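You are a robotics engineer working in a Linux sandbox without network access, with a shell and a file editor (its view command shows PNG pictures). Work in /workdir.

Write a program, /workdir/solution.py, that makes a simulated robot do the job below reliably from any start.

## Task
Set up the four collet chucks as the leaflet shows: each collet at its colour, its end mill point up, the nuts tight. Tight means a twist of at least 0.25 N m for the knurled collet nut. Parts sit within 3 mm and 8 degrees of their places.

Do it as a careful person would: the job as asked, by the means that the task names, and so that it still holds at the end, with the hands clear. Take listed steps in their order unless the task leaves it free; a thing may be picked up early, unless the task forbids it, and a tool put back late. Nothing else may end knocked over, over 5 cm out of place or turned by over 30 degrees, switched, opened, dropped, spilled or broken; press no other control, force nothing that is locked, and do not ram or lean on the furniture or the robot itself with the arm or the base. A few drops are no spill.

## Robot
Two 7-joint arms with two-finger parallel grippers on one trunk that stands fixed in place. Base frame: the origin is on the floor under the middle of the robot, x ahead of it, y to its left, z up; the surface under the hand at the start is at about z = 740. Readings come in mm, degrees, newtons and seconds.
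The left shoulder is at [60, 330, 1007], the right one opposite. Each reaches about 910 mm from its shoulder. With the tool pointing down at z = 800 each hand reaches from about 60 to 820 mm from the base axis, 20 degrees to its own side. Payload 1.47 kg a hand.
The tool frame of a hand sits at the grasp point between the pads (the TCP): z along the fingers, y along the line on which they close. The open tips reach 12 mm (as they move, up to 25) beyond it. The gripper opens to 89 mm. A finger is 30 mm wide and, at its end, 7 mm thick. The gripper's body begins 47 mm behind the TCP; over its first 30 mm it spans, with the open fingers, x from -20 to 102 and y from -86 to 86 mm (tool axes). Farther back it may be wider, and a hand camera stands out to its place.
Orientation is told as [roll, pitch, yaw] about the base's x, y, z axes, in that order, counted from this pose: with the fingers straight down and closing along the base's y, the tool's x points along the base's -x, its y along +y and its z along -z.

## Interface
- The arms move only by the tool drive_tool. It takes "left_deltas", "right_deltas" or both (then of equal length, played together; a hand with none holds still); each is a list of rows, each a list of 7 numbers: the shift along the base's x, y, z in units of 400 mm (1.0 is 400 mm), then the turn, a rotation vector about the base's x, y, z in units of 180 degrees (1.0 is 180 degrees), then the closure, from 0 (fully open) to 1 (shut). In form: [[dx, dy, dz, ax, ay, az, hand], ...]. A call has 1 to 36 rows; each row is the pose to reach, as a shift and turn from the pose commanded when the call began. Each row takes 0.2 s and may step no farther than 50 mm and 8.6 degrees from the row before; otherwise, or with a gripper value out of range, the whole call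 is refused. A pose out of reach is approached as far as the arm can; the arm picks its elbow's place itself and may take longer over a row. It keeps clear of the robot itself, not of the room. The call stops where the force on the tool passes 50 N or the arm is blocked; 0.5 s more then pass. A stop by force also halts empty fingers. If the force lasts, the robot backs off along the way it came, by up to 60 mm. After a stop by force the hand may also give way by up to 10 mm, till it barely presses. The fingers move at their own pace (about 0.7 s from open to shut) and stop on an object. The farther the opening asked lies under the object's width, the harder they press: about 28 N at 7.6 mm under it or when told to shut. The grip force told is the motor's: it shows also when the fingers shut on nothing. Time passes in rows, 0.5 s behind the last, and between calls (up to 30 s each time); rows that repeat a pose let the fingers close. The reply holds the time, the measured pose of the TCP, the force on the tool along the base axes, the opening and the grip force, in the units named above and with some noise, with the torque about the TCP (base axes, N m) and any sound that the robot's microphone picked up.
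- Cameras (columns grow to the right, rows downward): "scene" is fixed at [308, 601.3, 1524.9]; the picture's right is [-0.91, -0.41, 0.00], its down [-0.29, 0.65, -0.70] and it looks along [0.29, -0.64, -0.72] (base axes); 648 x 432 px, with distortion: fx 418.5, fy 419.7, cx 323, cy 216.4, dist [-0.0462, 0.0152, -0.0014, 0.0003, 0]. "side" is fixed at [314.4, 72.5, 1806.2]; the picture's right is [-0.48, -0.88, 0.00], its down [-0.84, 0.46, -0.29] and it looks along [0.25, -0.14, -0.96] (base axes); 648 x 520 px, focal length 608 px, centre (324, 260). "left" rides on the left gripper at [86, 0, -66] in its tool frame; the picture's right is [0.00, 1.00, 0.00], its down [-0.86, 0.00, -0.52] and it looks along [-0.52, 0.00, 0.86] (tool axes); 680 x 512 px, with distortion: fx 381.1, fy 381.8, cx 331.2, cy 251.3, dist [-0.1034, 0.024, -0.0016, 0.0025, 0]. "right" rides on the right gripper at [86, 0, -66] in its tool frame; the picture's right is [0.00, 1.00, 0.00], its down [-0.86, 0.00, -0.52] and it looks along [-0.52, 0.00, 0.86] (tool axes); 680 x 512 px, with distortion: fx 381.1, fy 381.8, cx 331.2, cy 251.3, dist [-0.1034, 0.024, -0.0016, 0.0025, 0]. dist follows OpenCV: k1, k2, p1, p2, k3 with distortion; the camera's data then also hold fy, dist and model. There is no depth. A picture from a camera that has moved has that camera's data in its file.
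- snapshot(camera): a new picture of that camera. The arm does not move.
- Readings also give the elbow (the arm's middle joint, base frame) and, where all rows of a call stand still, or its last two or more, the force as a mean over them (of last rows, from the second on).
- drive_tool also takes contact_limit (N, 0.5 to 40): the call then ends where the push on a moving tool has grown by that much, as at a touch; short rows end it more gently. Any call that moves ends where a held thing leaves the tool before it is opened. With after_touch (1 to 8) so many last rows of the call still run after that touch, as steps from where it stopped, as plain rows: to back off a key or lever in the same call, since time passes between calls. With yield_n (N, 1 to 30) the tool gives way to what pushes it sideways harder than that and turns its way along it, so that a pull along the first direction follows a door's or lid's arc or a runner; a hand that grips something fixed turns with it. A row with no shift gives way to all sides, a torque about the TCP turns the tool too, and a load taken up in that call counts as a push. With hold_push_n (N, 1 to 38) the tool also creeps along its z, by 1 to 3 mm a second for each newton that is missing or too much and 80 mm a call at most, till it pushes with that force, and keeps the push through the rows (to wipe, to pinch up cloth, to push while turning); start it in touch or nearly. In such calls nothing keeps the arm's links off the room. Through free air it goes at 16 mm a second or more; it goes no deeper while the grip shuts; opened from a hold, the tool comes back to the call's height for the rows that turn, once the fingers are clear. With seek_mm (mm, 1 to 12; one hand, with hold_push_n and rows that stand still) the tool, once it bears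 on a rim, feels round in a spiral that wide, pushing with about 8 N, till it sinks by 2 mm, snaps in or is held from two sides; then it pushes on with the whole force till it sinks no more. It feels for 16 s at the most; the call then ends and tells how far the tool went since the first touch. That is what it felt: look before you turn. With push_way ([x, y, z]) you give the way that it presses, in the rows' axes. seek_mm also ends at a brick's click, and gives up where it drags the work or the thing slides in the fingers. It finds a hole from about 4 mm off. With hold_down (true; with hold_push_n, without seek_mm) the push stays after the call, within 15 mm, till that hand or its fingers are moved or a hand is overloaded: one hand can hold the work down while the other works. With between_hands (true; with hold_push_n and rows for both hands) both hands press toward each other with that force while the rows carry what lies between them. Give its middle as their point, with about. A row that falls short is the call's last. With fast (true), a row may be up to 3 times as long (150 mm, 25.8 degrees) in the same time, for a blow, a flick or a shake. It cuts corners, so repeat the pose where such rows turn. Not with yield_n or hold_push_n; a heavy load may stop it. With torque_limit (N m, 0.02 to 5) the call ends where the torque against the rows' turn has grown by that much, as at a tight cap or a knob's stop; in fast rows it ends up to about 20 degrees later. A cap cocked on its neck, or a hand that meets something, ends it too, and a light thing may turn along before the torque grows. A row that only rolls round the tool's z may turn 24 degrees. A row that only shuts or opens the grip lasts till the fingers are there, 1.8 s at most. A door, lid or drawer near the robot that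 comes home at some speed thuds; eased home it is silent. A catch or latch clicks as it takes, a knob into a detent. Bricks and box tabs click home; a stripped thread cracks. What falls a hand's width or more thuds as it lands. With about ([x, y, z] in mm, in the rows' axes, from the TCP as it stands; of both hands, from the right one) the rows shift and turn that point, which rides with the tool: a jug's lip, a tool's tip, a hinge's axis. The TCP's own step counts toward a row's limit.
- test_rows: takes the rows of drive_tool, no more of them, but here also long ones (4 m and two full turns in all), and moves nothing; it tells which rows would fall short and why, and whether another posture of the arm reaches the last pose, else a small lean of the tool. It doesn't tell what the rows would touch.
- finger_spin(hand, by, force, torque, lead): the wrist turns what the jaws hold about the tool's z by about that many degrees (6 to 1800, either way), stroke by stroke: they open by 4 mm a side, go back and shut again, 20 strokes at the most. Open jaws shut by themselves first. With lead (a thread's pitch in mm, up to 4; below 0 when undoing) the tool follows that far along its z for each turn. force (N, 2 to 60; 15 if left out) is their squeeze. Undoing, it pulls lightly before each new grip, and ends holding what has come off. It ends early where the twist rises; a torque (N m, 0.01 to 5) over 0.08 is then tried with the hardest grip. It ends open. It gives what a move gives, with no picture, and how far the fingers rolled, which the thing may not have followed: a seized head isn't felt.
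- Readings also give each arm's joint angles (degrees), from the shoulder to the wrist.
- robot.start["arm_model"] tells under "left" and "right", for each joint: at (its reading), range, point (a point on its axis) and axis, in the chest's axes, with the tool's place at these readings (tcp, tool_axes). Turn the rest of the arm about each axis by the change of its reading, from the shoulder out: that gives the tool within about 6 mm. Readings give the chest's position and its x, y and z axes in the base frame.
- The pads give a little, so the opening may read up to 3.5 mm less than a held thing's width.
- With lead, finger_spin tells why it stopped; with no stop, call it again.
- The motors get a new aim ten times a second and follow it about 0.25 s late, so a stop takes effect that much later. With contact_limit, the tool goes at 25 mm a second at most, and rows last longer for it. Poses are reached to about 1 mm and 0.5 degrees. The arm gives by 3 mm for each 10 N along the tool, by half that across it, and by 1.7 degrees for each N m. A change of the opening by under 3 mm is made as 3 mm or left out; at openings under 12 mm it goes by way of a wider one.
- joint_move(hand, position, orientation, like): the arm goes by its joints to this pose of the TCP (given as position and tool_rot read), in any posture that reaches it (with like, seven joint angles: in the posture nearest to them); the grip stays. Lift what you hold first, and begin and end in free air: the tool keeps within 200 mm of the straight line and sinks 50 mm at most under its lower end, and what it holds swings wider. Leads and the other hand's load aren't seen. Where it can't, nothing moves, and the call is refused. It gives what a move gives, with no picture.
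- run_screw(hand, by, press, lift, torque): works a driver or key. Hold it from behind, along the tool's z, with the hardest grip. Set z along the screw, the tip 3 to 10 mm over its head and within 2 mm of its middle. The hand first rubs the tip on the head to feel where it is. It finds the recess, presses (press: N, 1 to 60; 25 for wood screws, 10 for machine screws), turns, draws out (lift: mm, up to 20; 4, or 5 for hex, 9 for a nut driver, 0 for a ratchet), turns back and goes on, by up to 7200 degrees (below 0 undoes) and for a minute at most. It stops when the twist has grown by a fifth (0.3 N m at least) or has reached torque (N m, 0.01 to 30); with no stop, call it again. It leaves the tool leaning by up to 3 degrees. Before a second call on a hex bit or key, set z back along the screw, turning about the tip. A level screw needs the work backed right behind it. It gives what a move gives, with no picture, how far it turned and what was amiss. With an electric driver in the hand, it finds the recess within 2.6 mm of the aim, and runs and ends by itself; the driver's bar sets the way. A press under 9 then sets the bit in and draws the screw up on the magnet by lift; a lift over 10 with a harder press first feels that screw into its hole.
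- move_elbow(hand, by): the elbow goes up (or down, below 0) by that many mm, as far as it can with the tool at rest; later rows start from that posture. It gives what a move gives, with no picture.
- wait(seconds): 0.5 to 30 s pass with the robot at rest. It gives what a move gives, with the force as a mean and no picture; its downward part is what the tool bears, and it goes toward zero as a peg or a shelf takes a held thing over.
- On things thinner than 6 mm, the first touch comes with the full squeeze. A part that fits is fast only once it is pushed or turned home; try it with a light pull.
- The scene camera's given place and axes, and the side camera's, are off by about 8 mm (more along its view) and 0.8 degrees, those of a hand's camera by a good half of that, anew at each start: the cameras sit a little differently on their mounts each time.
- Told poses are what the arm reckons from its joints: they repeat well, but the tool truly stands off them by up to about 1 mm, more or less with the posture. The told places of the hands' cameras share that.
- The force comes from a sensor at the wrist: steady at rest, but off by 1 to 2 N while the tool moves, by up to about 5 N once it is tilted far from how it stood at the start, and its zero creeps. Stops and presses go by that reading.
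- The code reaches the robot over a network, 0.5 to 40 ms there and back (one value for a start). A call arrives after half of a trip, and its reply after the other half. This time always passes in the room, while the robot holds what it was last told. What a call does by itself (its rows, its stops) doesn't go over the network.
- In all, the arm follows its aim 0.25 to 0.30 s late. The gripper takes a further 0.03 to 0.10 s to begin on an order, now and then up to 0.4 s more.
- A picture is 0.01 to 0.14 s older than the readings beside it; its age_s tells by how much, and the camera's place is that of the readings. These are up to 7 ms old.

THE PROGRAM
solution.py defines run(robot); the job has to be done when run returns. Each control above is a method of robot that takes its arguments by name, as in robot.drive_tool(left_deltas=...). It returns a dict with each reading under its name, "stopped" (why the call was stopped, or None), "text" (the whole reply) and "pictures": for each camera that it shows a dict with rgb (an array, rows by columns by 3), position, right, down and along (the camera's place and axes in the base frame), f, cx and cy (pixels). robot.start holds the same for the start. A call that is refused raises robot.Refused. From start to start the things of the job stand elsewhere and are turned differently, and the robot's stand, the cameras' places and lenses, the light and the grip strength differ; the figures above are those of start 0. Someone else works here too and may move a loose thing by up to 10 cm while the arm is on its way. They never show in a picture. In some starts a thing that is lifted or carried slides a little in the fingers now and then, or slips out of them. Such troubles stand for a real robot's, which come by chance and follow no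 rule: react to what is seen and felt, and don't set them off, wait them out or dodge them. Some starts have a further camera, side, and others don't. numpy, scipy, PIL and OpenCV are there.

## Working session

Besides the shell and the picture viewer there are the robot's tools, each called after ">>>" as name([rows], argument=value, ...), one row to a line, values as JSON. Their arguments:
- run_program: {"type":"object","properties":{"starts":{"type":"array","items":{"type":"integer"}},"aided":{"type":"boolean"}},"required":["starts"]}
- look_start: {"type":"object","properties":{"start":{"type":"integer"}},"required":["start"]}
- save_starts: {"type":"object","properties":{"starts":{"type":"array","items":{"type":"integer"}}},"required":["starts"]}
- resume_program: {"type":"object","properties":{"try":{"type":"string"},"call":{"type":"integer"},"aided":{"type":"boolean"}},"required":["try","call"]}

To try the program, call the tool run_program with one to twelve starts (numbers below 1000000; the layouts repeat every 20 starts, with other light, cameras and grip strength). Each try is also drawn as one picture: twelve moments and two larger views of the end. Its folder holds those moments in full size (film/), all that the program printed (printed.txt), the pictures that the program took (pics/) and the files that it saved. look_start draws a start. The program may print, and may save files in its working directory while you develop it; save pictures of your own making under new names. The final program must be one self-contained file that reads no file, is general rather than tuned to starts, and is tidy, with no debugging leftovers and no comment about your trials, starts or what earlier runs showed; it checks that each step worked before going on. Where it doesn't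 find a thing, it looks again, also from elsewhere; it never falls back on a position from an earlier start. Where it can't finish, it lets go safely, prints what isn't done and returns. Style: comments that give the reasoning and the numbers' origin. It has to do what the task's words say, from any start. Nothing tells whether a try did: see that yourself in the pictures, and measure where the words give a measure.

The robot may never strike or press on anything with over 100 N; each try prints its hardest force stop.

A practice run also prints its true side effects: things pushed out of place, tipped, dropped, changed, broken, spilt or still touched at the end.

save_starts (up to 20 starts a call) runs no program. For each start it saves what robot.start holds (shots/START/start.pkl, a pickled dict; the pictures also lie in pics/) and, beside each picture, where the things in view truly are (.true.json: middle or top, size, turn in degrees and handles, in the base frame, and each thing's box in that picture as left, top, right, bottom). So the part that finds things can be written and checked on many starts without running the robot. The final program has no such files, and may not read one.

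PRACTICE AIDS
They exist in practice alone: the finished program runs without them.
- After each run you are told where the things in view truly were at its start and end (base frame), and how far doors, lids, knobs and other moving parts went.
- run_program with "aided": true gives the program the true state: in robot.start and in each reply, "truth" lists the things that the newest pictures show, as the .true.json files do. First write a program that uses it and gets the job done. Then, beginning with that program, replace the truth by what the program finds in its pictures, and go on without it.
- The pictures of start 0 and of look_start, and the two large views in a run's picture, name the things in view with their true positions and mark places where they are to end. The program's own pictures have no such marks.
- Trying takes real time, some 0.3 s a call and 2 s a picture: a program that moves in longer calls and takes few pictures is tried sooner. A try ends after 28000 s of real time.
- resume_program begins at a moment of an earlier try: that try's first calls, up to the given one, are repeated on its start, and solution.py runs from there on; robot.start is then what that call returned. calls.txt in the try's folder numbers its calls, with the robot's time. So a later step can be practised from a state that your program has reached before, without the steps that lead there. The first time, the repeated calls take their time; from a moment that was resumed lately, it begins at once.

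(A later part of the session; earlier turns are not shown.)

View /workdir/dev/m0.png

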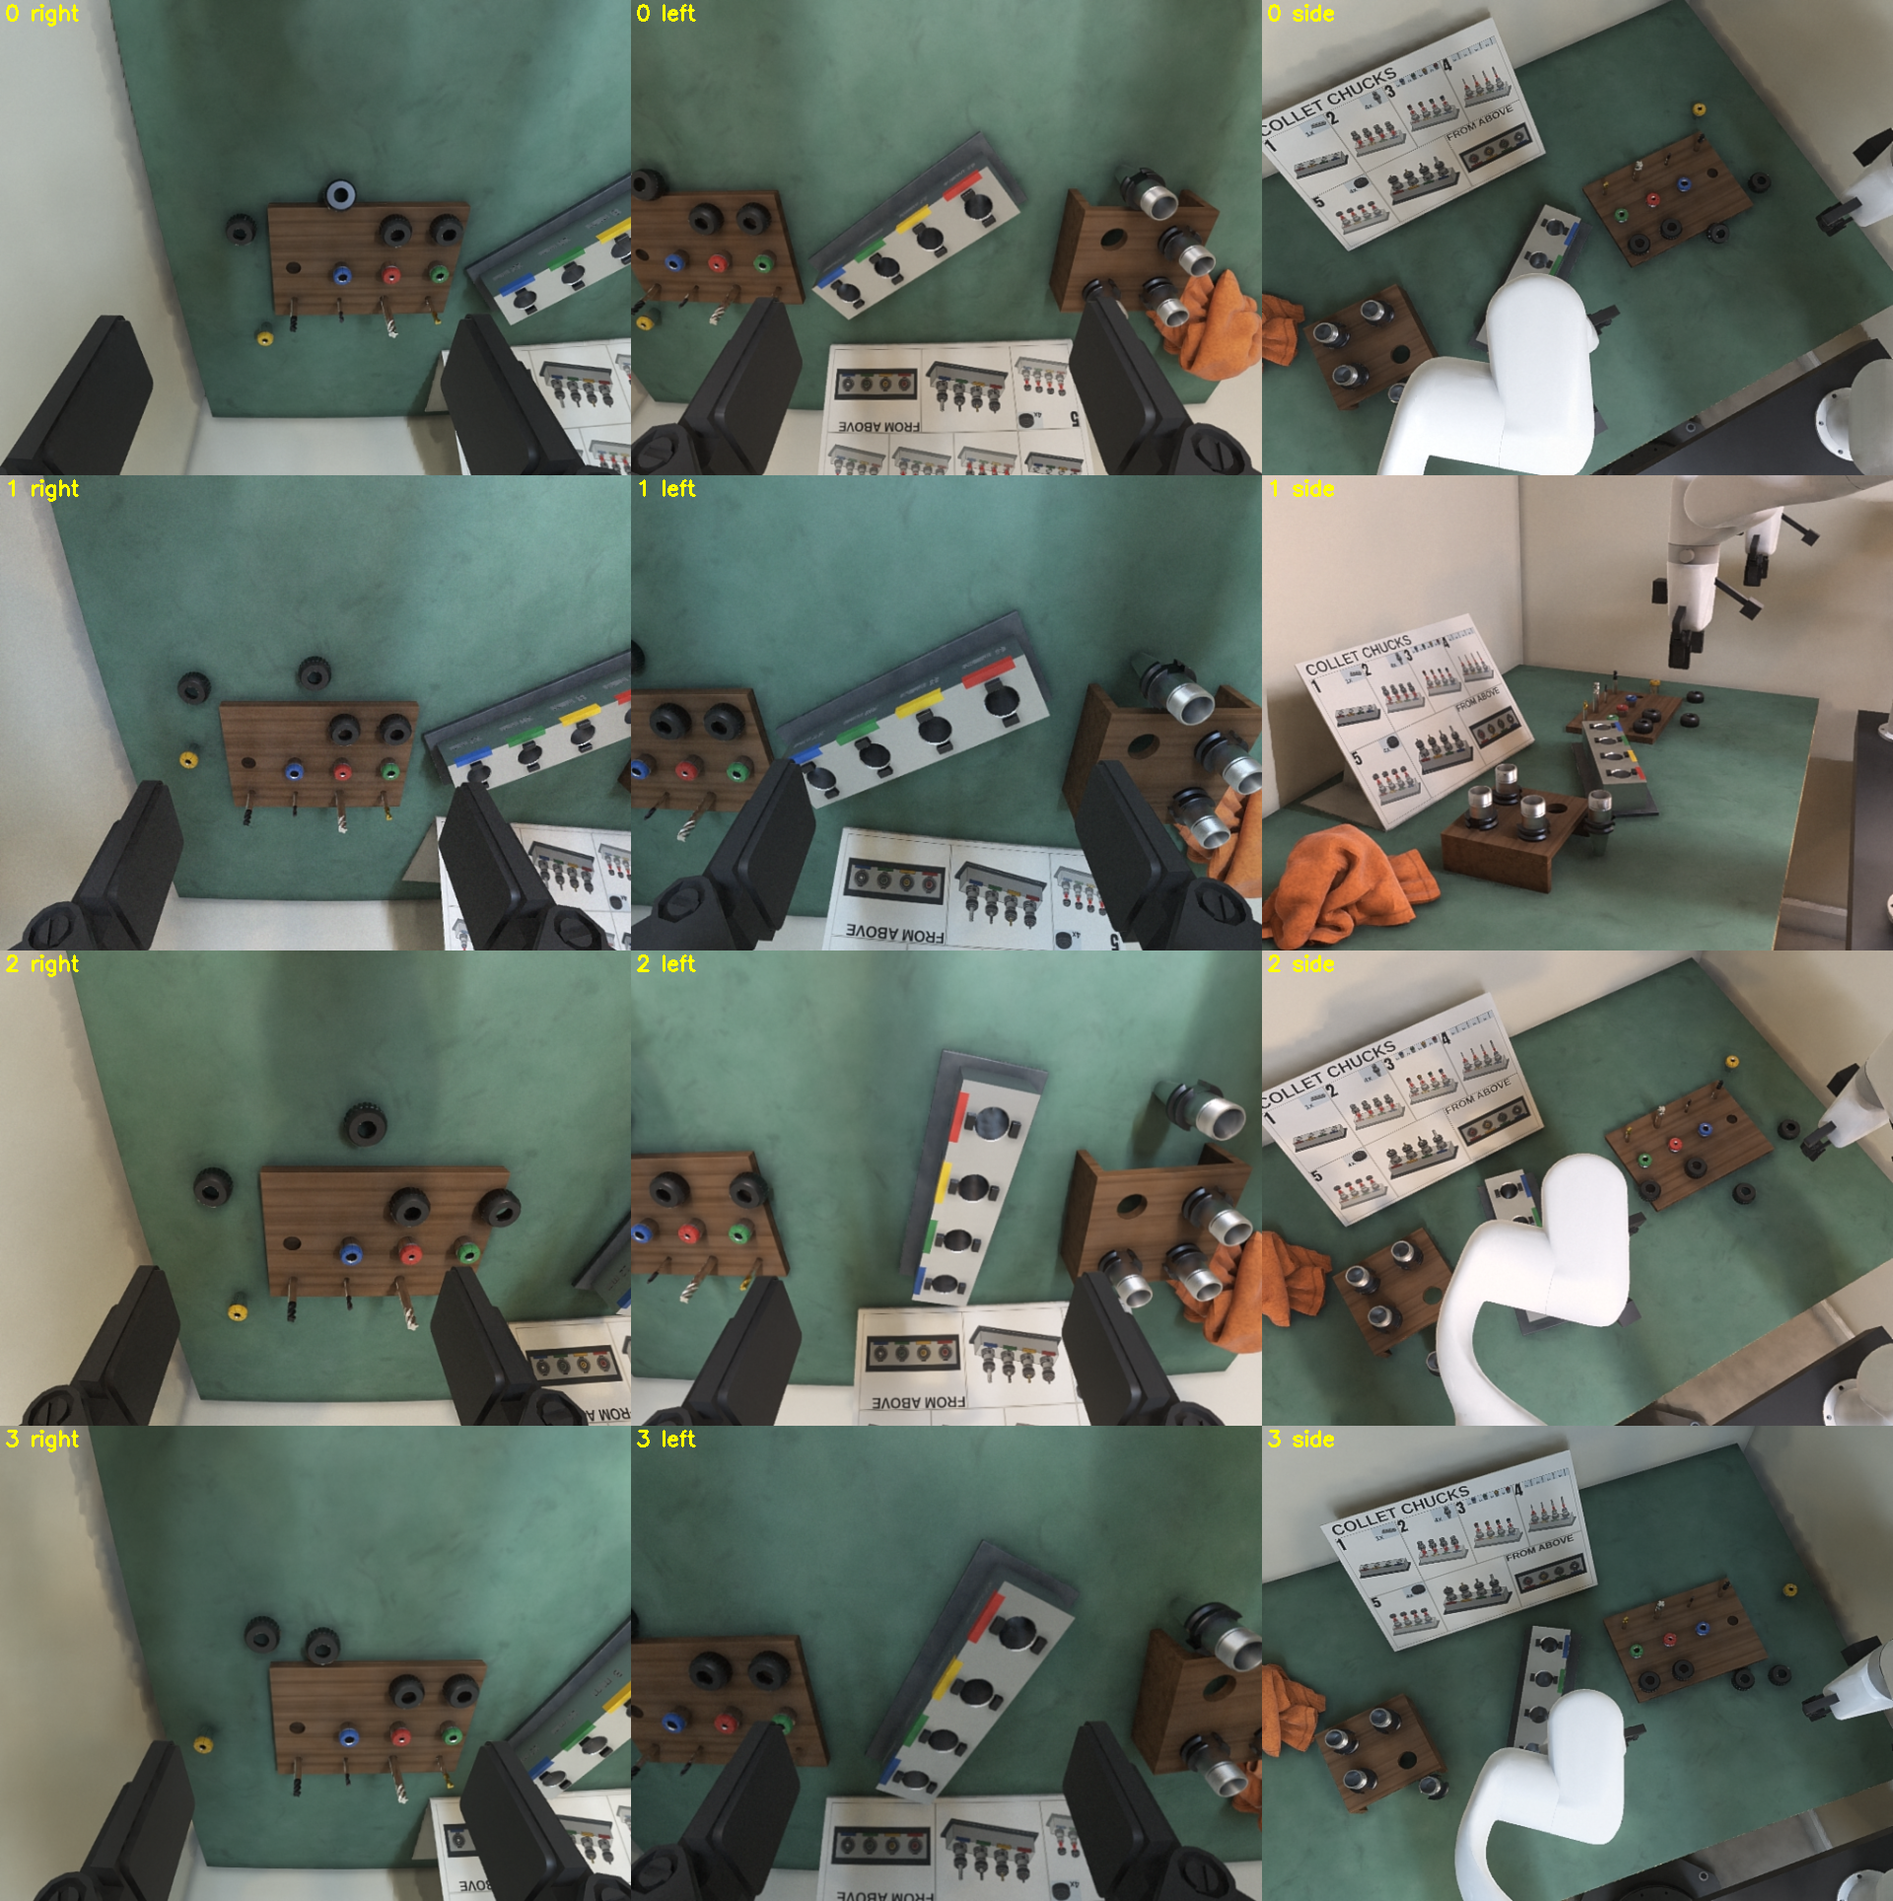

